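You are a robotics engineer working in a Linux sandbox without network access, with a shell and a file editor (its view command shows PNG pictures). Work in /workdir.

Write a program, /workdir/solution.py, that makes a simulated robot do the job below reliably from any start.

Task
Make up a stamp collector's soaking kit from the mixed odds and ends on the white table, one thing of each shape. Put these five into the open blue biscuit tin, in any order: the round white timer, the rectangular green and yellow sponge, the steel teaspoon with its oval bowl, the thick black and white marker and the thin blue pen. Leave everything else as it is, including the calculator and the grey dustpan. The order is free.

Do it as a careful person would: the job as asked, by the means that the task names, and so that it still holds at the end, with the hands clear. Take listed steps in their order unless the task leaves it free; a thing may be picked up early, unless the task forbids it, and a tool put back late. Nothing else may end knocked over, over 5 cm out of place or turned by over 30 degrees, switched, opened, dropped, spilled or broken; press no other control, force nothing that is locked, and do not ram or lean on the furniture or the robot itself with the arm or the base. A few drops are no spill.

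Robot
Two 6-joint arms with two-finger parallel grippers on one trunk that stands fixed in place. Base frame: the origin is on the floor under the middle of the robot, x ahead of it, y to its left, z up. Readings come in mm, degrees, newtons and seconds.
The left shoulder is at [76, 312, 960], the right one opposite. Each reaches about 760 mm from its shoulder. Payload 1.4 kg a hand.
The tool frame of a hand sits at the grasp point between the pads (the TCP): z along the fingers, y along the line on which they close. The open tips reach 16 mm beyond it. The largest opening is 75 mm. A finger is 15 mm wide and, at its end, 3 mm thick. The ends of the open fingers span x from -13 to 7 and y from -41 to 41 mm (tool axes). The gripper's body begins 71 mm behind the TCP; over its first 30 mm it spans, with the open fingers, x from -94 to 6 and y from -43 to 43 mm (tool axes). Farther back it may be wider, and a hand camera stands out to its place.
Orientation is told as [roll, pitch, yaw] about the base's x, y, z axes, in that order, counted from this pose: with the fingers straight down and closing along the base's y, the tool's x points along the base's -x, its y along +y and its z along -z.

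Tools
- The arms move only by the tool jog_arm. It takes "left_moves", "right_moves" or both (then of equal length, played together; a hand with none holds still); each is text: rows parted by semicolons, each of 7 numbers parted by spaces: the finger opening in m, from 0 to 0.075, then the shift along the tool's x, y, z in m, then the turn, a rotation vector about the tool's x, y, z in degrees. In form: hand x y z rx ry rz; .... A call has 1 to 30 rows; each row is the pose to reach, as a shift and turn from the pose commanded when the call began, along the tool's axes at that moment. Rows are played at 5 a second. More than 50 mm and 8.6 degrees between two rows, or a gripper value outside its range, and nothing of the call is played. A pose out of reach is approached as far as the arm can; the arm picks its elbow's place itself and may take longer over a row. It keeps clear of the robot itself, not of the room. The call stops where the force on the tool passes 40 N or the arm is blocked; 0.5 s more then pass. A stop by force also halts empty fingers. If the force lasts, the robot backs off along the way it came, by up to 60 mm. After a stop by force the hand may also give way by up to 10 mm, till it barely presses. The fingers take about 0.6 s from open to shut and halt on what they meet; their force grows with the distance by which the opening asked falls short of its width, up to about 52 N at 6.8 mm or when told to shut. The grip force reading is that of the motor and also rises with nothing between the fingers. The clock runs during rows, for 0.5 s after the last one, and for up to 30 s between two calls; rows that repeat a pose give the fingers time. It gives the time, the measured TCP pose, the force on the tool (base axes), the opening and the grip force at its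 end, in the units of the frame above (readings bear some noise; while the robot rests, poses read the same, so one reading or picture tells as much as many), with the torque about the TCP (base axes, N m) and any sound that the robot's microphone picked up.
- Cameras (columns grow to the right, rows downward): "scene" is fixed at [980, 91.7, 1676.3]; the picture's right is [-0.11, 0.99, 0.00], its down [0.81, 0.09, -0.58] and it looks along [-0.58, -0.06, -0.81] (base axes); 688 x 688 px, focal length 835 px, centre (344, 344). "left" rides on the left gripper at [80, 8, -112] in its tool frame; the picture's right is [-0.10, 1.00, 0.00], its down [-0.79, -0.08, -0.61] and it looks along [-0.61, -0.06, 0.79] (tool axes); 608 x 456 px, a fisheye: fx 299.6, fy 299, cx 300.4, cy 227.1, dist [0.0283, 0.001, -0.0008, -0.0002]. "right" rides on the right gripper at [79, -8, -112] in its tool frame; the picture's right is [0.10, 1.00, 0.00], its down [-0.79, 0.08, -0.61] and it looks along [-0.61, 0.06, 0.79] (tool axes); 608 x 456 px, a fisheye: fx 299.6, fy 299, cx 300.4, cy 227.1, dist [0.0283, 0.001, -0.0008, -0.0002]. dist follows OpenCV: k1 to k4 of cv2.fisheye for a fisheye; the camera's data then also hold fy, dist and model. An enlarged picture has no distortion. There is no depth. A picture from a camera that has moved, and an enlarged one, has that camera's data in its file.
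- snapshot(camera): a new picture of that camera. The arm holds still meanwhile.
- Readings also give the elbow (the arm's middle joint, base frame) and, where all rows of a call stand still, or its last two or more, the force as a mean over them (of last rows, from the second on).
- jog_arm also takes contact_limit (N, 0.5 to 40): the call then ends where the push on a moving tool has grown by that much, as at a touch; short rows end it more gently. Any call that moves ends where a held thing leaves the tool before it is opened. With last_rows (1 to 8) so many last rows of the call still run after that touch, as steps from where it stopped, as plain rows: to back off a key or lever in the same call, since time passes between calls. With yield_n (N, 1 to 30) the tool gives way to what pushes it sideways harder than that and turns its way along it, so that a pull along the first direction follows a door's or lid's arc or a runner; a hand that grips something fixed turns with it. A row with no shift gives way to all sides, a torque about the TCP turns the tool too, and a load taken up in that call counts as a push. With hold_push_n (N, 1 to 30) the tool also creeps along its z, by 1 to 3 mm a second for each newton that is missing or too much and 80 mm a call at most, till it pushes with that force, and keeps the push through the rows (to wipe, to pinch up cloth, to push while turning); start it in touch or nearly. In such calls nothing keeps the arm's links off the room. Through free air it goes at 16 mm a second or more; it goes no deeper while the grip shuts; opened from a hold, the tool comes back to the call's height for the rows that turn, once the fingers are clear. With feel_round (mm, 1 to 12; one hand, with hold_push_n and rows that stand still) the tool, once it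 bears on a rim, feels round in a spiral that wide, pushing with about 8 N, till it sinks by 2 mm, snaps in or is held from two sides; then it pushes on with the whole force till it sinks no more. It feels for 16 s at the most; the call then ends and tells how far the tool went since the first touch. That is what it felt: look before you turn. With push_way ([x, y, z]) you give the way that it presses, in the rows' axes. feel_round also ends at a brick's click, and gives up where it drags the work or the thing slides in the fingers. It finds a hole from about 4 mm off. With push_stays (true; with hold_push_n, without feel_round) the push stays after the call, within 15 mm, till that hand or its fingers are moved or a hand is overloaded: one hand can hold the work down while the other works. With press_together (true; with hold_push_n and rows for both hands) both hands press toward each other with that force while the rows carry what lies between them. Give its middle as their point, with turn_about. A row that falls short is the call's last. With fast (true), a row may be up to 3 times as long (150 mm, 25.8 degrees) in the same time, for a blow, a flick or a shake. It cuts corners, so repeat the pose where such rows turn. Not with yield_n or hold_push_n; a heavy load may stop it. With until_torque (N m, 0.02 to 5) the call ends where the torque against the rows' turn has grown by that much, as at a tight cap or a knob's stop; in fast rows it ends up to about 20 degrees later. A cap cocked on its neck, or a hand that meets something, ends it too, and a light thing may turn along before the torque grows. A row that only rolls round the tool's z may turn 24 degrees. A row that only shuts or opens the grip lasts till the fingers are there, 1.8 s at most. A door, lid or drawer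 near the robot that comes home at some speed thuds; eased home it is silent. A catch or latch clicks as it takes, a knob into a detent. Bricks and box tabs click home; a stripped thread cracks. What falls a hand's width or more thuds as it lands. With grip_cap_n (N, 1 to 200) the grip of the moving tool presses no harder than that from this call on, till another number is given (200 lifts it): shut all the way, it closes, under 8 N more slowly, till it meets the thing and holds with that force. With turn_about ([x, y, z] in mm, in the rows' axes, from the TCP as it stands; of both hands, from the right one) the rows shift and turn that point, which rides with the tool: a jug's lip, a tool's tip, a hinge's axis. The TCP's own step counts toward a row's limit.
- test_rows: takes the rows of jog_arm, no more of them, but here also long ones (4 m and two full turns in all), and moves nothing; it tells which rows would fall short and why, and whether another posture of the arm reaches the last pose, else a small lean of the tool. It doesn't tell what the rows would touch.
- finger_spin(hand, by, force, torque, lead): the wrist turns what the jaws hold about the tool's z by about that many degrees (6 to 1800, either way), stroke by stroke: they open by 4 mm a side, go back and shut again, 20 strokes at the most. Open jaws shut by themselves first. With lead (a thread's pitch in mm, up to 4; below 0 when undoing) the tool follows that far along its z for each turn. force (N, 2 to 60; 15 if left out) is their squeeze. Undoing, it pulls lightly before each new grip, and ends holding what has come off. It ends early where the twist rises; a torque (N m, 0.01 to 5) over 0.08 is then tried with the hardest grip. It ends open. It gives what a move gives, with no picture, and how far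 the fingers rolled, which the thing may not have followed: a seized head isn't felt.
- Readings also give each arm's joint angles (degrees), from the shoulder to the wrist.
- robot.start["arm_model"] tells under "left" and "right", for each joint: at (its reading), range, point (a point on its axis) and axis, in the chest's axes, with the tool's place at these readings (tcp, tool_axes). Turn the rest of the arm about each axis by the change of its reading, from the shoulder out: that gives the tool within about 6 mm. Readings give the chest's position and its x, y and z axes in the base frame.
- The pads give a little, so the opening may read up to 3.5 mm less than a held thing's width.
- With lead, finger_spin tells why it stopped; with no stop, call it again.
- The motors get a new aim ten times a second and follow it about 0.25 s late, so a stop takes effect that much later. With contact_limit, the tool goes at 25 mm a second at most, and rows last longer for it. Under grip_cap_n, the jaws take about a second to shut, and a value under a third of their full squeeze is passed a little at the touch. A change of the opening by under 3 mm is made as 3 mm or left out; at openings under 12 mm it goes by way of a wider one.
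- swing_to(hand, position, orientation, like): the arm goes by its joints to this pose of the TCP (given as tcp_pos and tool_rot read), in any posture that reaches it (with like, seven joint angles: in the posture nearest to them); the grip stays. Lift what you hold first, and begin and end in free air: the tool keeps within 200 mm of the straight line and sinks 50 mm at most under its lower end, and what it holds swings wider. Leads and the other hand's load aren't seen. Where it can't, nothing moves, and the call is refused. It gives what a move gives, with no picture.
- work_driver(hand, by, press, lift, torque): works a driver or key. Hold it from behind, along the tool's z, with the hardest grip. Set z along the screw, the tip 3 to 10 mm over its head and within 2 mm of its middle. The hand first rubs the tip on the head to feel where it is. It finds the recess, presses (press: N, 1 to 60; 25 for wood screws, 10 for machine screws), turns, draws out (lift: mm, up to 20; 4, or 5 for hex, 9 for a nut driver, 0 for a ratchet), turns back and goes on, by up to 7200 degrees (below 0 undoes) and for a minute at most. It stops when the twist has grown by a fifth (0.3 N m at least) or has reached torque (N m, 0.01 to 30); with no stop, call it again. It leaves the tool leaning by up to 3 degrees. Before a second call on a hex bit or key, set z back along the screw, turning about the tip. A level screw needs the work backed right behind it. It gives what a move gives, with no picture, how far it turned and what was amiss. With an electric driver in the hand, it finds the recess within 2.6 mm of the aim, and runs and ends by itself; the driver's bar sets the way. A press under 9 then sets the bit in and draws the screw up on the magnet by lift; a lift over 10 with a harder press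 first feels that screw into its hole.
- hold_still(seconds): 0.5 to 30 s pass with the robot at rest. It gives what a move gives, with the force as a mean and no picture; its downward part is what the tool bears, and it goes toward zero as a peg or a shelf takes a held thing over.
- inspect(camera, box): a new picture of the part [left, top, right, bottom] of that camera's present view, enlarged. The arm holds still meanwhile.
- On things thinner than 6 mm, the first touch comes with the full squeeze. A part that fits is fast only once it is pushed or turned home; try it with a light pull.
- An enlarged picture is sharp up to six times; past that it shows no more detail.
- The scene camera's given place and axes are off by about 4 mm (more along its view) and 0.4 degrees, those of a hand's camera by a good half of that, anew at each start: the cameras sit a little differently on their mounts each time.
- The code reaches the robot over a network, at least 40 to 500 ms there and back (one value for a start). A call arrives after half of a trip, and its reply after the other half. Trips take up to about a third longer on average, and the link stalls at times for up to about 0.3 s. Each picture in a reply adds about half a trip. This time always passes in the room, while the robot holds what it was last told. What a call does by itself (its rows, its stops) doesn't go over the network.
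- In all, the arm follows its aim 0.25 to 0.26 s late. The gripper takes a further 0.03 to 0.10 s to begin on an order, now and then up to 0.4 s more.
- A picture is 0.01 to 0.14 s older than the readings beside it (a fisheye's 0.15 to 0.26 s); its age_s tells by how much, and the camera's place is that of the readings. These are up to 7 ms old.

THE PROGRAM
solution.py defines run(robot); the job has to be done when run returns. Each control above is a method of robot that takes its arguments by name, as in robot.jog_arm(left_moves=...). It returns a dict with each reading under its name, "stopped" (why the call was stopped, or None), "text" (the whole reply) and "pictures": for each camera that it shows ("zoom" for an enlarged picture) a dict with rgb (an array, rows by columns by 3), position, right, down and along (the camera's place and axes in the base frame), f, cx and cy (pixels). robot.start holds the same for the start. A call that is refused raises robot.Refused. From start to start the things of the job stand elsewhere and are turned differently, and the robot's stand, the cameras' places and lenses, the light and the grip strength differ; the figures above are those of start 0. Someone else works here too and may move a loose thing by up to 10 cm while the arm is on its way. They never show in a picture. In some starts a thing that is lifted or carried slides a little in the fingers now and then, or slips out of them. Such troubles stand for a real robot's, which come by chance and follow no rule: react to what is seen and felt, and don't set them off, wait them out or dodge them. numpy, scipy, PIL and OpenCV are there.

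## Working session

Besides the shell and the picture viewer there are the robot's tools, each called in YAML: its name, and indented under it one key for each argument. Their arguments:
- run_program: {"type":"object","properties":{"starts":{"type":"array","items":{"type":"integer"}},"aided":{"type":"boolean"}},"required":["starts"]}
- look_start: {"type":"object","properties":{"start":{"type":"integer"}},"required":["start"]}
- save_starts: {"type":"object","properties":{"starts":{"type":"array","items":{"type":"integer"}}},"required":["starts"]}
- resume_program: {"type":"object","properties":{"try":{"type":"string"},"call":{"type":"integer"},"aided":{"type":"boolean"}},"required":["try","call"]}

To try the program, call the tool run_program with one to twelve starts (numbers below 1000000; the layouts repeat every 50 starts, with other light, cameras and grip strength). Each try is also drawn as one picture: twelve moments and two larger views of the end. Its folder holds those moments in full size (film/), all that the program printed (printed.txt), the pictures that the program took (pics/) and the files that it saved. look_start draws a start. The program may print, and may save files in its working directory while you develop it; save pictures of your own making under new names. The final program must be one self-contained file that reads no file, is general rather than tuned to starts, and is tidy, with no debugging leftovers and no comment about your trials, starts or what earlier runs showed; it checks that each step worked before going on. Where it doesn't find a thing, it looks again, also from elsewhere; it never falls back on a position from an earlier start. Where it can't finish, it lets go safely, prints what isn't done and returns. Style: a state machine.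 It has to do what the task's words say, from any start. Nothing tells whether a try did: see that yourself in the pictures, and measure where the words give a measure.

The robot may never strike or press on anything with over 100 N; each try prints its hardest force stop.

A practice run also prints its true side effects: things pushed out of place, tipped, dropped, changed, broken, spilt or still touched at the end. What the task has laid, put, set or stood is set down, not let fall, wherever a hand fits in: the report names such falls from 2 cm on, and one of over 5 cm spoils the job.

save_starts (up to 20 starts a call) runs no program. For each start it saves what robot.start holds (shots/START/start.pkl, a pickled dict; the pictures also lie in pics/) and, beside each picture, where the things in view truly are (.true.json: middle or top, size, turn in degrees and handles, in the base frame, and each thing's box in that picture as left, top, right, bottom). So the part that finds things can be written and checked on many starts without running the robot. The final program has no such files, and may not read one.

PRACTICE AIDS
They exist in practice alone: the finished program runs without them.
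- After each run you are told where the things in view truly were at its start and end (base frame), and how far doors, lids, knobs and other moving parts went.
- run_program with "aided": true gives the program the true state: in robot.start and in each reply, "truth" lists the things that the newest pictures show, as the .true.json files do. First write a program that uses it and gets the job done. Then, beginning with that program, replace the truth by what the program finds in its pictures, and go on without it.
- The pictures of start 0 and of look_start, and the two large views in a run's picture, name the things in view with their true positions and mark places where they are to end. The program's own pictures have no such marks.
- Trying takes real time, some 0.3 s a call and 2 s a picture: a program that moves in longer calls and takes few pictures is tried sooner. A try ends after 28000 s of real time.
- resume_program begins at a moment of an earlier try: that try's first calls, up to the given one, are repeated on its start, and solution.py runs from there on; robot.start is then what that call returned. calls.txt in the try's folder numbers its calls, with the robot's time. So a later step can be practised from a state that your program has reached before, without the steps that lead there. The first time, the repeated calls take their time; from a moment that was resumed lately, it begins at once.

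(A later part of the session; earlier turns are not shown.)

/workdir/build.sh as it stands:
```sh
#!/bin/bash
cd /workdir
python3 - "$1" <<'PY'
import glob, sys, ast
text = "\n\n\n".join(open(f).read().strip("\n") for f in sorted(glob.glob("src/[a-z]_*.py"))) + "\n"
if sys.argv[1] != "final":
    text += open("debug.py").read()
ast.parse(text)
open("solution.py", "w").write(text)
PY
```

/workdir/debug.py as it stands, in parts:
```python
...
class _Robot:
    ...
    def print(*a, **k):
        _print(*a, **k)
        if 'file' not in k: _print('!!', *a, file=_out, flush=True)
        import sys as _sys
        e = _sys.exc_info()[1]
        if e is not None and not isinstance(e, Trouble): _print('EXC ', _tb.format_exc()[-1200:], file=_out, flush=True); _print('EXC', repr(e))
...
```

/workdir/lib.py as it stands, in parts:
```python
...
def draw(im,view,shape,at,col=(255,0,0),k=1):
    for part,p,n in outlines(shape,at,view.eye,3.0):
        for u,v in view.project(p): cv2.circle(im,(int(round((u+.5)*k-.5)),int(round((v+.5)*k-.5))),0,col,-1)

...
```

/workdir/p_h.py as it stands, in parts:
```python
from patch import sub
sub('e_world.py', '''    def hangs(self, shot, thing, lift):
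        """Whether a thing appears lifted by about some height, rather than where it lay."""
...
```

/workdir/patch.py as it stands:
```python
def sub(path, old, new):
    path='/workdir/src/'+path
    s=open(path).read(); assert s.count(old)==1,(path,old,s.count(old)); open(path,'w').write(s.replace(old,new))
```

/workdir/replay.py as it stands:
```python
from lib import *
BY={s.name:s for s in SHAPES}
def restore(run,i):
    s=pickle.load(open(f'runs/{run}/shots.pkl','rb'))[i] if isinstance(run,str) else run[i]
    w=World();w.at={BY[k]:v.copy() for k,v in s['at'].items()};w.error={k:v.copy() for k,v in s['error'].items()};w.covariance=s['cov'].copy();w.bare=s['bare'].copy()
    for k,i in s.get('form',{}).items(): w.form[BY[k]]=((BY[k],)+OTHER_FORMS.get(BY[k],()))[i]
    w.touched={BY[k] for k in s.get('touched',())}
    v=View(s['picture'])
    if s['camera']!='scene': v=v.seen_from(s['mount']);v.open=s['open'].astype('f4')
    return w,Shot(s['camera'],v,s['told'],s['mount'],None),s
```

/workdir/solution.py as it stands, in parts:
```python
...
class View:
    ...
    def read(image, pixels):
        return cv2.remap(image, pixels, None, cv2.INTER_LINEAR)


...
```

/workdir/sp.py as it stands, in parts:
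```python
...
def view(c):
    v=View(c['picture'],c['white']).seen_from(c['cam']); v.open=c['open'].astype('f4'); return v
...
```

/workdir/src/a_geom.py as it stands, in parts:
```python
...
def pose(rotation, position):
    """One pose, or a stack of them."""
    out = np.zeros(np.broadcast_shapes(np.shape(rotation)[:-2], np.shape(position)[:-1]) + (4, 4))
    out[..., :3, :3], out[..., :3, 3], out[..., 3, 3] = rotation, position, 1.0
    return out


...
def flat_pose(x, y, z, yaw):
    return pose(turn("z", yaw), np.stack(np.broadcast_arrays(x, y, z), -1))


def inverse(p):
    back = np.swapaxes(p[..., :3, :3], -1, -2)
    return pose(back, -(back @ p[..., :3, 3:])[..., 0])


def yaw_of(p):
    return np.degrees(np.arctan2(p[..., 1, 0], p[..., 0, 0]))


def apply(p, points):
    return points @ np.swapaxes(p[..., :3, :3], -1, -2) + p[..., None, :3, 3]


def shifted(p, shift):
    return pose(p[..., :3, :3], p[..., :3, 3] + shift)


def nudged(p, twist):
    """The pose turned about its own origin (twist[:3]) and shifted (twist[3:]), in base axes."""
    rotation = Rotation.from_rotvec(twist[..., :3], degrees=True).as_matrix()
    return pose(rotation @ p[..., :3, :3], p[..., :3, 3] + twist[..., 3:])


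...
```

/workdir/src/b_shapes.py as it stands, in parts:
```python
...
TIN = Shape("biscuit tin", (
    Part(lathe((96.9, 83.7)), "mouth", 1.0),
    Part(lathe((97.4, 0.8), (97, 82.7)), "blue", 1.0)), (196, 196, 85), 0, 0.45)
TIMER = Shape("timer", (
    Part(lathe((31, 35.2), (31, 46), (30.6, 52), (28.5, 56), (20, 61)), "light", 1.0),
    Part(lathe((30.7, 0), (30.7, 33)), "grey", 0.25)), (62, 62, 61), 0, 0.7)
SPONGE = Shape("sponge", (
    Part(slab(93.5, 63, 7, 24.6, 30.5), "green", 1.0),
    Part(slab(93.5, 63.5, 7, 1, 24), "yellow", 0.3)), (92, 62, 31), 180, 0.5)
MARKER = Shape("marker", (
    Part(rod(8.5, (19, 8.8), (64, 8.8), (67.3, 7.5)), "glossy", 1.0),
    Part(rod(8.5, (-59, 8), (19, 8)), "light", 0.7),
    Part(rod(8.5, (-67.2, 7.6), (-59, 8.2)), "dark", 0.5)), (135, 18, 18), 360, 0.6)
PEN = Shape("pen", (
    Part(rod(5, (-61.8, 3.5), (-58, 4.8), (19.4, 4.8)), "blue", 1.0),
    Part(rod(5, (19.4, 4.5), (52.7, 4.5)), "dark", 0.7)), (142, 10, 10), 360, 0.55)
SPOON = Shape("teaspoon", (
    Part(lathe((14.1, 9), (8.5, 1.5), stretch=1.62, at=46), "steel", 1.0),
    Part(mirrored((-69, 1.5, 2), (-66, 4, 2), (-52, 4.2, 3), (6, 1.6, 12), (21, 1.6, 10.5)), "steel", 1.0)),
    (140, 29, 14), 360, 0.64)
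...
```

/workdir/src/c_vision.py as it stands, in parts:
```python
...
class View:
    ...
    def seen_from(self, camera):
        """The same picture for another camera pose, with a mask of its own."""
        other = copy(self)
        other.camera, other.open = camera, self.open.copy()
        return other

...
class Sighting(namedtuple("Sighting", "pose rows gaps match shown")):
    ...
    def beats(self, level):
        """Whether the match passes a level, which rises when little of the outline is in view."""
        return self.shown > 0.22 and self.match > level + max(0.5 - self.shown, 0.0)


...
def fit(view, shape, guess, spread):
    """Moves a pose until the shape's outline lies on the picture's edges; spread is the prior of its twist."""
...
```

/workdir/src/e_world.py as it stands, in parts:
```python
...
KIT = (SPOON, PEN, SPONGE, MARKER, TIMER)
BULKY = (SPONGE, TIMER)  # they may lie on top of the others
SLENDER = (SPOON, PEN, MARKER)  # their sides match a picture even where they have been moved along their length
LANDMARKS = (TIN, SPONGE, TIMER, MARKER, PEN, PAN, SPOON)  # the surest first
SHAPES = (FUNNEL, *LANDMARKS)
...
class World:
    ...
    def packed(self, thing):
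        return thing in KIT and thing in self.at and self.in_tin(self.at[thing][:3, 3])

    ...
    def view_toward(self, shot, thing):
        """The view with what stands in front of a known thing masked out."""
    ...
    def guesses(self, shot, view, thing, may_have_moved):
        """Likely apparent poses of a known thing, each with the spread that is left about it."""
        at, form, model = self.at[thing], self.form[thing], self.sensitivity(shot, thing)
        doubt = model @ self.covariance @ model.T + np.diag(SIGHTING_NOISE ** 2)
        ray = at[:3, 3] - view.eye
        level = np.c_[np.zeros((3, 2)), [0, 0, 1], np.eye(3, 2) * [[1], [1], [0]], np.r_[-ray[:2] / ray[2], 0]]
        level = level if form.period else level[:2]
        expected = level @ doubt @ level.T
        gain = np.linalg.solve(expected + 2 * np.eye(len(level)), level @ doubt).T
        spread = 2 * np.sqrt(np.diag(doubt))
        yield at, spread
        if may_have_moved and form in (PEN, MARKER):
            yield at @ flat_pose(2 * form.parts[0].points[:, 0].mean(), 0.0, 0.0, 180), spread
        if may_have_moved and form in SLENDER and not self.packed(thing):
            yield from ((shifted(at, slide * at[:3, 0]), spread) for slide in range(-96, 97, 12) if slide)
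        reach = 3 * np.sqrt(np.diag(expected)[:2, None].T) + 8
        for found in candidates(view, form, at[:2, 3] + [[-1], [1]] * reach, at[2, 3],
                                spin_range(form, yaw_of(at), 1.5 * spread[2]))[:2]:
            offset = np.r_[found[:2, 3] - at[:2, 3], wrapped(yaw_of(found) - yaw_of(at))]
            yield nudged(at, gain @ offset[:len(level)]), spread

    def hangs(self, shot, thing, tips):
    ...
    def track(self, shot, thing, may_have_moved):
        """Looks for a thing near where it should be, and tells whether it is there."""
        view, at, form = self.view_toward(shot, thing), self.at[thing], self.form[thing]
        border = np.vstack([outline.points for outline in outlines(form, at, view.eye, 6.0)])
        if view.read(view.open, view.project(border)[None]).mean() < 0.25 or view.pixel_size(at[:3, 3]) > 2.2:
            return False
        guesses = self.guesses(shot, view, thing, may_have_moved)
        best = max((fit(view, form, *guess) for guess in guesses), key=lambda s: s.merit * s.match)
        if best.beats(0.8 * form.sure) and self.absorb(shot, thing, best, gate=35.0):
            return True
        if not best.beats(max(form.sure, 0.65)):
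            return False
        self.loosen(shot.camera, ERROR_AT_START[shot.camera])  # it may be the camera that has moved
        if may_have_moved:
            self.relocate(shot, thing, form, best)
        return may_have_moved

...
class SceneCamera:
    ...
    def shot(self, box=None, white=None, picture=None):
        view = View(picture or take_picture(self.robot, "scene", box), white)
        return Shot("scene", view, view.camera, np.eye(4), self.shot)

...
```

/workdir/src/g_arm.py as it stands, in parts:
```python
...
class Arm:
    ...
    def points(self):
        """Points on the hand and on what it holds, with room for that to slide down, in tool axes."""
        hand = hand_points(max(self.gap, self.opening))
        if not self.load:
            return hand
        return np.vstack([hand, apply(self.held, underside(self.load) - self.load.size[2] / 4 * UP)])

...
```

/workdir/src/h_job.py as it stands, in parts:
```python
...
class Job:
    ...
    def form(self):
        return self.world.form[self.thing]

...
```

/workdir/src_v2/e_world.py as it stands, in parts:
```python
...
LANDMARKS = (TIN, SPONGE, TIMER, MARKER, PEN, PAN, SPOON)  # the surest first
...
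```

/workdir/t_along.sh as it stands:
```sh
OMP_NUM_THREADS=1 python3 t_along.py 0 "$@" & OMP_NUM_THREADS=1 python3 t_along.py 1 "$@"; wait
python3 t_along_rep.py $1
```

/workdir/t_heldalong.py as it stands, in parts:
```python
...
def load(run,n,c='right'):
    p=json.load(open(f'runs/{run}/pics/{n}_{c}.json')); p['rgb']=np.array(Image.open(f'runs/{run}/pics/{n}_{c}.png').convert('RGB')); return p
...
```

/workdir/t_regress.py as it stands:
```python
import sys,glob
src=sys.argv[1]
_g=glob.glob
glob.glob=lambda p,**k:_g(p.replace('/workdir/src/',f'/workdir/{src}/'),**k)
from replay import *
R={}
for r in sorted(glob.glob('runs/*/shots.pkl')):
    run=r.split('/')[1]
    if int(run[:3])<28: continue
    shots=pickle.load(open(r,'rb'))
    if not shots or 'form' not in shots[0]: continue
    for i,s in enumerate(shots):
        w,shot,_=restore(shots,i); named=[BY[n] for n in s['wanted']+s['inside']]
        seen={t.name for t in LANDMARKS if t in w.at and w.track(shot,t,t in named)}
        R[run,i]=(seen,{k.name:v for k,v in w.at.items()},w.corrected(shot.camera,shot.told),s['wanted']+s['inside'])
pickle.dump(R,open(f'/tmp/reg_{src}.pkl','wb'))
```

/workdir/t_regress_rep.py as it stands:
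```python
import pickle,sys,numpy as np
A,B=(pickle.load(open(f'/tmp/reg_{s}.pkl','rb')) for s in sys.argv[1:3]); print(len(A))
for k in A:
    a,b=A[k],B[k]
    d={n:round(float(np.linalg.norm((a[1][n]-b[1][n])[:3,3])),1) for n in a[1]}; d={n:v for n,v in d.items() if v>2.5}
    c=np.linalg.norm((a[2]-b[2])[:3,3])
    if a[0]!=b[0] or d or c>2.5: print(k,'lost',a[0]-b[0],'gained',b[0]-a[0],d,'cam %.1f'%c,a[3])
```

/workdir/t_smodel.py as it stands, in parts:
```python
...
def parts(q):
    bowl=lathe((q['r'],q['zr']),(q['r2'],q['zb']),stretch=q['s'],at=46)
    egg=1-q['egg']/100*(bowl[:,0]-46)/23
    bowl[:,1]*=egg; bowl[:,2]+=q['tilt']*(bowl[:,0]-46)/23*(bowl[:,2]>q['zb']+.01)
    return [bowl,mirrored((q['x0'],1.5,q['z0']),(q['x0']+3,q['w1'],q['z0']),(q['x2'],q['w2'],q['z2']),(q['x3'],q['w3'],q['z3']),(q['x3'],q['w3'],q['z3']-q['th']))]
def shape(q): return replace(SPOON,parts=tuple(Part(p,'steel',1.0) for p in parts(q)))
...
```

```bash
cd /workdir && cat > t_diff.py <<'EOF'
from replay import *
from PIL import Image
A,B=(pickle.load(open(f'/tmp/reg_{s}.pkl','rb')) for s in ('src_bak_067','src'))
ims=[]
for k,n in ((('034_start161',29),'pen'),(('056_start704',4),'teaspoon'),(('056_start721',27),'pen'),(('069_start915',33),'teaspoon')):
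    shots=pickle.load(open(f'runs/{k[0]}/shots.pkl','rb')); w,shot,s=restore(shots,k[1])
    tr=shots[min(k[1]+1,len(shots)-1)]['truth'].get(n)
    print(k,n,'prior',w.at[BY[n]][:3,3],round(yaw_of(w.at[BY[n]])),'old',A[k][1][n][:3,3],round(yaw_of(A[k][1][n])),'new',B[k][1][n][:3,3],round(yaw_of(B[k][1][n])),'true',tr and (tr['centre'],tr.get('yaw')),'cam old',A[k][2][:3,3],'new',B[k][2][:3,3], 'tin',w.at[TIN][:2,3])
    im=shot.view.picture['rgb'].copy()
    for R,col in ((A,(255,0,0)),(B,(0,255,0))):
        draw(im,shot.view.seen_from(R[k][2]@shot.mount),BY[n],R[k][1][n],col)
    ims.append(cv2.resize(im,(608,456)) if im.shape[0]!=456 else im)
    for t in LANDMARKS:
        if t is BY[n]:
            v=w.view_toward(shot,t); F=[fit(v,t,*g) for g in w.guesses(shot,v,t,n in s['wanted']+s['inside'])]
            print('    ',' '.join('%.0f:%.2f/%.2f'%(apply(inverse(w.at[t]),f.pose[None,:3,3])[0,0],f.match,f.shown) for f in F))
        elif t in w.at: w.track(shot,t,t.name in s['wanted']+s['inside'])
Image.fromarray(np.vstack([np.hstack(ims[:2]),np.hstack(ims[2:])])).resize((1824,1368),Image.LANCZOS).save('pics/m.png')
EOF
python3 t_diff.py
```

```text
('034_start161', 29) pen prior [ 539.  -273.3  753. ] -175 old [ 539.3 -273.3  752.5] -175 new [ 609.2 -263.8  752.1] 5 true ([534.0, -270.0, 759.0], -177.0) cam old [1039.7  -18.7 1576.4] new [1038.7  -19.6 1574.8] tin [ 535.3 -252.4]
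     0:0.76/0.38 -72:0.96/0.29 5:0.74/0.38 -23:0.32/0.47
('056_start704', 4) teaspoon prior [ 397.7 -209.3  749.6] 82 old [ 397.6 -209.2  749.7] 82 new [ 398.1 -186.   749.5] 82 true ([395.0, -206.0, 808.0], 82.0) cam old [ 396.7 -215.3  789.7] new [ 396.4 -214.6  798.4] tin [ 573.1 -161. ]
     2:0.87/0.87 -97:0.17/0.37 -85:0.08/0.47 -68:0.05/0.51 -57:0.11/0.50 -46:0.16/0.51 -35:0.24/0.54 -24:0.37/0.74 -10:0.67/0.83 10:0.84/0.90 22:0.87/0.92 38:0.25/0.92 49:0.27/0.96 58:0.19/0.97 73:0.08/1.00 87:0.08/1.00 96:0.13/1.00 2:0.86/0.89
('056_start721', 27) pen prior [ 543.7 -163.8  754.1] -162 old [ 543.8 -163.8  754.1] -162 new [ 534.1 -158.2  752. ] -169 true ([559.0, -158.0, 758.0], -167.0) cam old [ 539.1 -119.4  853.4] new [ 540.6 -110.4  849.5] tin [ 541.4 -150.2]
     0:0.88/0.48 -66:0.20/1.00 -1:0.91/0.49 0:0.87/0.46
('069_start915', 33) teaspoon prior [ 604.4 -210.5  746.8] -169 old [ 593.3 -214.3  765.9] -169 new [ 603.  -210.7  750.5] -169 true ([595.0, -214.0, 761.0], -171.0) cam old [ 587.6 -161.5  853.1] new [ 587.2 -161.7  853.3] tin [ 596.1 -179.7]
     -3:0.72/0.52 13:0.68/0.56
```

View /workdir/pics/m.png

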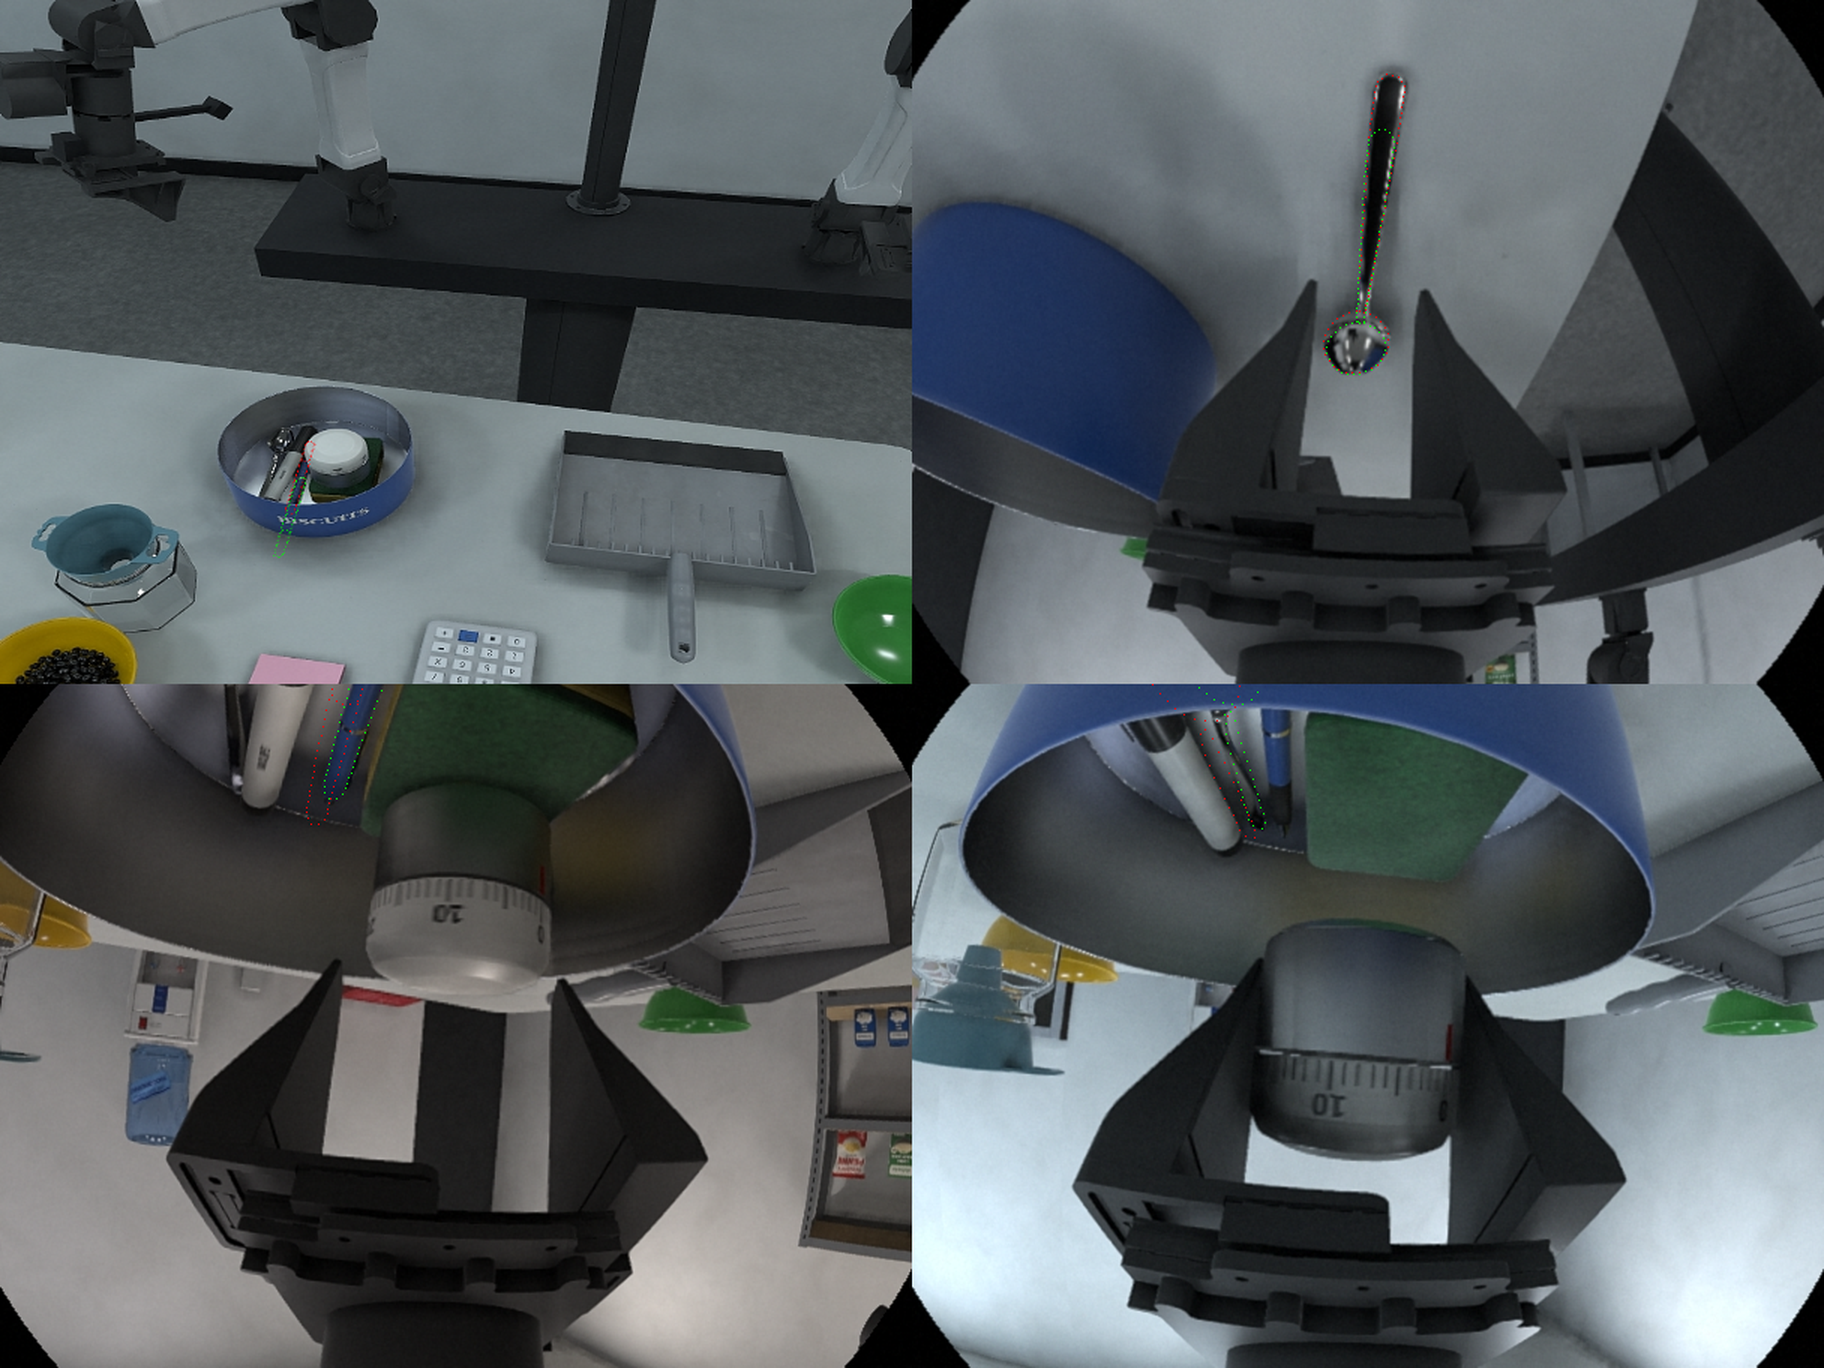

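```bash
cd /workdir && cp src_bak_067/e_world.py src/e_world.py && python3 - <<'EOF'
from patch import sub
sub('e_world.py', '''BULKY = (SPONGE, TIMER)  # they may lie on top of the others
''', '''BULKY = (SPONGE, TIMER)  # they may lie on top of the others
SLENDER = (SPOON, PEN, MARKER)  # their sides still match a picture when they have been moved along their length
''')
sub('e_world.py', '''        guesses = self.guesses(shot, view, thing, may_have_moved)
        best = max((fit(view, form, *guess) for guess in guesses), key=lambda s: s.merit)
''', '''        guesses, spread = self.guesses(shot, view, thing, may_have_moved)
        best = max((fit(view, form, guess, spread) for guess in guesses), key=lambda s: s.merit)
        if may_have_moved and form in SLENDER and not self.packed(thing):
            slides = (fit(view, form, shifted(at, slide * at[:3, 0]), spread) for slide in range(-96, 97, 12))
            slid = max(slides, key=lambda s: s.merit * s.match)
            best = slid if slid.beats(best.match + MARGIN) else best
''')
sub('e_world.py', '''        """Likely apparent poses of a known thing, each with the spread that is left about it."""''', '''        """Likely apparent poses of a known thing, and the spread that is left about each."""''')
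sub('e_world.py', '''        yield at, spread
        if reversible and form in (PEN, MARKER):
            yield at @ flat_pose(2 * form.parts[0].points[:, 0].mean(), 0.0, 0.0, 180), spread
''', '''        poses = [at]
        if reversible and form in (PEN, MARKER):
            poses.append(at @ flat_pose(2 * form.parts[0].points[:, 0].mean(), 0.0, 0.0, 180))
''')
sub('e_world.py', '''            yield nudged(at, gain @ offset[:len(level)]), spread
''', '''            poses.append(nudged(at, gain @ offset[:len(level)]))
        return poses, spread
''')
EOF
for m in 0.05 0.12; do echo "MARGIN=$m" > vm.py; echo "import lib; lib.MARGIN=$m" >> vm.py; echo margin $m; bash t_along.sh m$m vm.py; CROP=1 bash t_along.sh mc$m vm.py | grep -v unmoved; done; cat t_strack.py | head -40
```

```text
margin 0.05
pen      unmoved  n  21  right  21  unseen   0  wrong: 8-15   0  15-25   0  >25   0  turned  0  cpu 0.19
pen      12-35    n  42  right  40  unseen   0  wrong: 8-15   1  15-25   0  >25   1  turned  0  cpu 0.19
pen      35-80    n  42  right  42  unseen   0  wrong: 8-15   0  15-25   0  >25   0  turned  0  cpu 0.18
pen      loose    n  42  right  42  unseen   0  wrong: 8-15   0  15-25   0  >25   0  turned  0  cpu 0.19
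marker   unmoved  n  55  right  53  unseen   0  wrong: 8-15   2  15-25   0  >25   0  turned  0  cpu 0.30
marker   12-35    n 110  right 110  unseen   0  wrong: 8-15   0  15-25   0  >25   0  turned  0  cpu 0.30
marker   35-80    n 110  right 110  unseen   0  wrong: 8-15   0  15-25   0  >25   0  turned  0  cpu 0.30
marker   loose    n 110  right 103  unseen   1  wrong: 8-15   6  15-25   0  >25   0  turned  0  cpu 0.41
teaspoon unmoved  n  12  right  12  unseen   0  wrong: 8-15   0  15-25   0  >25   0  turned  0  cpu 0.31
teaspoon 12-35    n  24  right  23  unseen   0  wrong: 8-15   1  15-25   0  >25   0  turned  0  cpu 0.31
teaspoon 35-80    n  24  right  24  unseen   0  wrong: 8-15   0  15-25   0  >25   0  turned  0  cpu 0.31
teaspoon loose    n  24  right  21  unseen   0  wrong: 8-15   1  15-25   1  >25   1  turned  0  cpu 0.36
pen      12-35    n  42  right  28  unseen   3  wrong: 8-15   5  15-25   6  >25   0  turned  0  cpu 0.17
pen      35-80    n  42  right  37  unseen   3  wrong: 8-15   1  15-25   0  >25   1  turned  0  cpu 0.15
pen      loose    n  42  right  32  unseen   4  wrong: 8-15   4  15-25   2  >25   0  turned  0  cpu 0.16
marker   12-35    n 110  right  88  unseen  14  wrong: 8-15   6  15-25   2  >25   0  turned  0  cpu 0.28
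marker   35-80    n 110  right  84  unseen  23  wrong: 8-15   3  15-25   0  >25   0  turned  0  cpu 0.29
marker   loose    n 110  right  71  unseen  30  wrong: 8-15   8  15-25   0  >25   1  turned  0  cpu 0.33
teaspoon 12-35    n  24  right   8  unseen  10  wrong: 8-15   4  15-25   2  >25   0  turned  0  cpu 0.29
teaspoon 35-80    n  24  right   8  unseen  13  wrong: 8-15   3  15-25   0  >25   0  turned  0  cpu 0.30
teaspoon loose    n  24  right   9  unseen  11  wrong: 8-15   3  15-25   0  >25   1  turned  0  cpu 0.30
margin 0.12
pen      unmoved  n  21  right  21  unseen   0  wrong: 8-15   0  15-25   0  >25   0  turned  0  cpu 0.17
pen      12-35    n  42  right  37  unseen   0  wrong: 8-15   2  15-25   1  >25   2  turned  0  cpu 0.17
pen      35-80    n  42  right  41  unseen   0  wrong: 8-15   0  15-25   0  >25   1  turned  0  cpu 0.16
pen      loose    n  42  right  40  unseen   0  wrong: 8-15   2  15-25   0  >25   0  turned  0  cpu 0.17
marker   unmoved  n  55  right  53  unseen   0  wrong: 8-15   2  15-25   0  >25   0  turned  0  cpu 0.27
marker   12-35    n 110  right 110  unseen   0  wrong: 8-15   0  15-25   0  >25   0  turned  0  cpu 0.27
marker   35-80    n 110  right 110  unseen   0  wrong: 8-15   0  15-25   0  >25   0  turned  0  cpu 0.27
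marker   loose    n 110  right 102  unseen   1  wrong: 8-15   7  15-25   0  >25   0  turned  0  cpu 0.38
teaspoon unmoved  n  12  right  12  unseen   0  wrong: 8-15   0  15-25   0  >25   0  turned  0  cpu 0.28
teaspoon 12-35    n  24  right  20  unseen   0  wrong: 8-15   2  15-25   2  >25   0  turned  0  cpu 0.29
teaspoon 35-80    n  24  right  24  unseen   0  wrong: 8-15   0  15-25   0  >25   0  turned  0  cpu 0.29
teaspoon loose    n  24  right  21  unseen   0  wrong: 8-15   1  15-25   1  >25   1  turned  0  cpu 0.34
pen      12-35    n  42  right  26  unseen   3  wrong: 8-15   5  15-25   7  >25   1  turned  0  cpu 0.17
pen      35-80    n  42  right  37  unseen   3  wrong: 8-15   1  15-25   0  >25   1  turned  0  cpu 0.15
pen      loose    n  42  right  32  unseen   4  wrong: 8-15   4  15-25   2  >25   0  turned  0  cpu 0.16
marker   12-35    n 110  right  88  unseen  15  wrong: 8-15   4  15-25   3  >25   0  turned  0  cpu 0.29
marker   35-80    n 110  right  85  unseen  23  wrong: 8-15   2  15-25   0  >25   0  turned  0  cpu 0.30
marker   loose    n 110  right  71  unseen  30  wrong: 8-15   8  15-25   0  >25   1  turned  0  cpu 0.34
teaspoon 12-35    n  24  right   6  unseen  10  wrong: 8-15   4  15-25   4  >25   0  turned  0  cpu 0.29
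teaspoon 35-80    n  24  right   8  unseen  13  wrong: 8-15   3  15-25   0  >25   0  turned  0  cpu 0.30
teaspoon loose    n  24  right   9  unseen  11  wrong: 8-15   2  15-25   1  >25   1  turned  0  cpu 0.30
# tracks the teaspoon in logged shots with a given source folder
import sys,glob,pickle
src=sys.argv[1]
import lib
if src!='src':
    for f in sorted(glob.glob(f'/workdir/{src}/[a-z]_*.py')): exec(compile(open(f).read(),f,'exec'),lib.__dict__)
    lib.NAMES={'biscuit tin':lib.TIN,'kitchen timer':lib.TIMER,'sponge':lib.SPONGE,'marker pen':lib.MARKER,'pen':lib.PEN,'teaspoon':lib.SPOON}
from replay import *
out={}
runs=[r.split('/')[1] for r in sorted(glob.glob('runs/*/shots.pkl')) if int(r.split('/')[1][:3])>=42]
for run in runs:
    shots=pickle.load(open(f'runs/{run}/shots.pkl','rb'))
    intin=0
    for i,s in enumerate(shots[:-1]):
        held=s['load']=='teaspoon'
        if not(held or 'teaspoon' in s['at']): continue
        if not held and 'biscuit tin' in s['at'] and np.linalg.norm((s['at']['teaspoon']-s['at']['biscuit tin'])[:2,3])<95:
            if 'teaspoon' not in s['inside']: continue
            intin+=1
            if intin>3: continue
        elif not held and 'teaspoon' not in s['wanted']: continue
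        w,shot,_=restore(shots,i)
        tr=s['truth'].get('teaspoon'); true=truth_poses([tr])[SPOON] if tr else None
        if held:
            v=shot.view.seen_from(shot.view.camera); v.open=View(s['picture']).open
            for b in hand_bodies(s['gap']): v.block(b)
            a=Arm.__new__(Arm); a.load=SPOON; h0=a.held=held_pose(SPOON,0,0,0)*0+s['held']
            F=[]; f0=lib.fit
            lib.fit=lambda *x:(F.append(f0(*x)),F[-1])[1]
            a.find_load(v); lib.fit=f0
            out[run,i]=dict(kind='held',match=F[0].match,shown=F[0].shown,best=max(F,key=lambda s:s.merit).match,moved=twist_between(h0,a.held),pose=a.held,true=true,tool=w.corrected(shot.camera,shot.told))
            continue
        for t in LANDMARKS[:-1]:
            if t in w.at: w.track(shot,t,False)
        v=w.view_toward(shot,SPOON); at=w.at[SPOON]
        g=max((fit(v,SPOON,*x) for x in w.guesses(shot,v,SPOON,True)),key=lambda s:s.merit)
        out[run,i]=dict(kind='tin' if w.packed(SPOON) else 'table',match=g.match,shown=g.shown,pose=g.pose,before=at,true=true,camera=s['camera'],gap=s['gap'],eye=v.eye)
pickle.dump(out,open(f'strack_{src}.pkl','wb')); print(len(out))
```

```bash
cd /workdir && cmp solution.py final_067.py && echo "solution = final_067"; python3 - <<'EOF'
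from patch import sub
s=open('src/e_world.py').read()
if 'MARGIN' in s:
    sub('e_world.py','best.match + MARGIN','best.match + 0.05')
EOF
diff -r src_bak_067 src; OMP_NUM_THREADS=1 python3 t_regress.py src; python3 t_regress_rep.py src_bak_067 src
```

```text
solution = final_067
diff -r src_bak_067/e_world.py src/e_world.py
4a5
> SLENDER = (SPOON, PEN, MARKER)  # their sides still match a picture when they have been moved along their length
171c172
<         """Likely apparent poses of a known thing, each with the spread that is left about it."""
---
>         """Likely apparent poses of a known thing, and the spread that is left about each."""
180c181
<         yield at, spread
---
>         poses = [at]
182c183
<             yield at @ flat_pose(2 * form.parts[0].points[:, 0].mean(), 0.0, 0.0, 180), spread
---
>             poses.append(at @ flat_pose(2 * form.parts[0].points[:, 0].mean(), 0.0, 0.0, 180))
187c188,189
<             yield nudged(at, gain @ offset[:len(level)]), spread
---
>             poses.append(nudged(at, gain @ offset[:len(level)]))
>         return poses, spread
204,205c206,211
<         guesses = self.guesses(shot, view, thing, may_have_moved)
<         best = max((fit(view, form, *guess) for guess in guesses), key=lambda s: s.merit)
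---
>         guesses, spread = self.guesses(shot, view, thing, may_have_moved)
>         best = max((fit(view, form, guess, spread) for guess in guesses), key=lambda s: s.merit)
>         if may_have_moved and form in SLENDER and not self.packed(thing):
>             slides = (fit(view, form, shifted(at, slide * at[:3, 0]), spread) for slide in range(-96, 97, 12))
>             slid = max(slides, key=lambda s: s.merit * s.match)
>             best = slid if slid.beats(best.match + 0.05) else best
diff -r src_bak_067/h_job.py src/h_job.py
50c50
<         self.hard_to_see = set()  # the things that the hand's camera has missed or misread from close by
---
>         self.missed_at = {}  # where things lay when the hand's camera missed or misread them from close by
202c202,203
<         sought = {thing} - self.hard_to_see
---
>         deceptive = thing in self.missed_at and separation(self.missed_at[thing], self.world.at[thing])[0] < 15
>         sought = set() if deceptive else {thing}
208c209
<                 self.hard_to_see.add(thing)  # it has moved, or this view deceives: the one from above decides
---
>                 self.missed_at[thing] = before  # it has moved, or this view deceives: the one from above decides
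252d252
<         self.hard_to_see.discard(self.thing)
559
```

```bash
cd /workdir && ./build.sh final && awk 'length>120' solution.py | wc -l && wc -l solution.py && diff final_067.py solution.py; python3 -m py_compile solution.py && echo ok
```

```text
0
1697 solution.py
557a558
> SLENDER = (SPOON, PEN, MARKER)  # their sides still match a picture when they have been moved along their length
724c725
<         """Likely apparent poses of a known thing, each with the spread that is left about it."""
---
>         """Likely apparent poses of a known thing, and the spread that is left about each."""
733c734
<         yield at, spread
---
>         poses = [at]
735c736
<             yield at @ flat_pose(2 * form.parts[0].points[:, 0].mean(), 0.0, 0.0, 180), spread
---
>             poses.append(at @ flat_pose(2 * form.parts[0].points[:, 0].mean(), 0.0, 0.0, 180))
740c741,742
<             yield nudged(at, gain @ offset[:len(level)]), spread
---
>             poses.append(nudged(at, gain @ offset[:len(level)]))
>         return poses, spread
757,758c759,764
<         guesses = self.guesses(shot, view, thing, may_have_moved)
<         best = max((fit(view, form, *guess) for guess in guesses), key=lambda s: s.merit)
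---
>         guesses, spread = self.guesses(shot, view, thing, may_have_moved)
>         best = max((fit(view, form, guess, spread) for guess in guesses), key=lambda s: s.merit)
>         if may_have_moved and form in SLENDER and not self.packed(thing):
>             slides = (fit(view, form, shifted(at, slide * at[:3, 0]), spread) for slide in range(-96, 97, 12))
>             slid = max(slides, key=lambda s: s.merit * s.match)
>             best = slid if slid.beats(best.match + 0.05) else best
1379c1385
<         self.hard_to_see = set()  # the things that the hand's camera has missed or misread from close by
---
>         self.missed_at = {}  # where things lay when the hand's camera missed or misread them from close by
1531c1537,1538
<         sought = {thing} - self.hard_to_see
---
>         deceptive = thing in self.missed_at and separation(self.missed_at[thing], self.world.at[thing])[0] < 15
>         sought = set() if deceptive else {thing}
1537c1544
<                 self.hard_to_see.add(thing)  # it has moved, or this view deceives: the one from above decides
---
>                 self.missed_at[thing] = before  # it has moved, or this view deceives: the one from above decides
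1581d1587
<         self.hard_to_see.discard(self.thing)
ok
```

```bash
cd /workdir && cp solution.py final_070.py && cp -r src src_bak_070 && grep -n "imwrite\|pickle\|open(\|DEBUG\|debug" solution.py | head; grep -n "hard_to_see" solution.py
```

```text
(no output)
```

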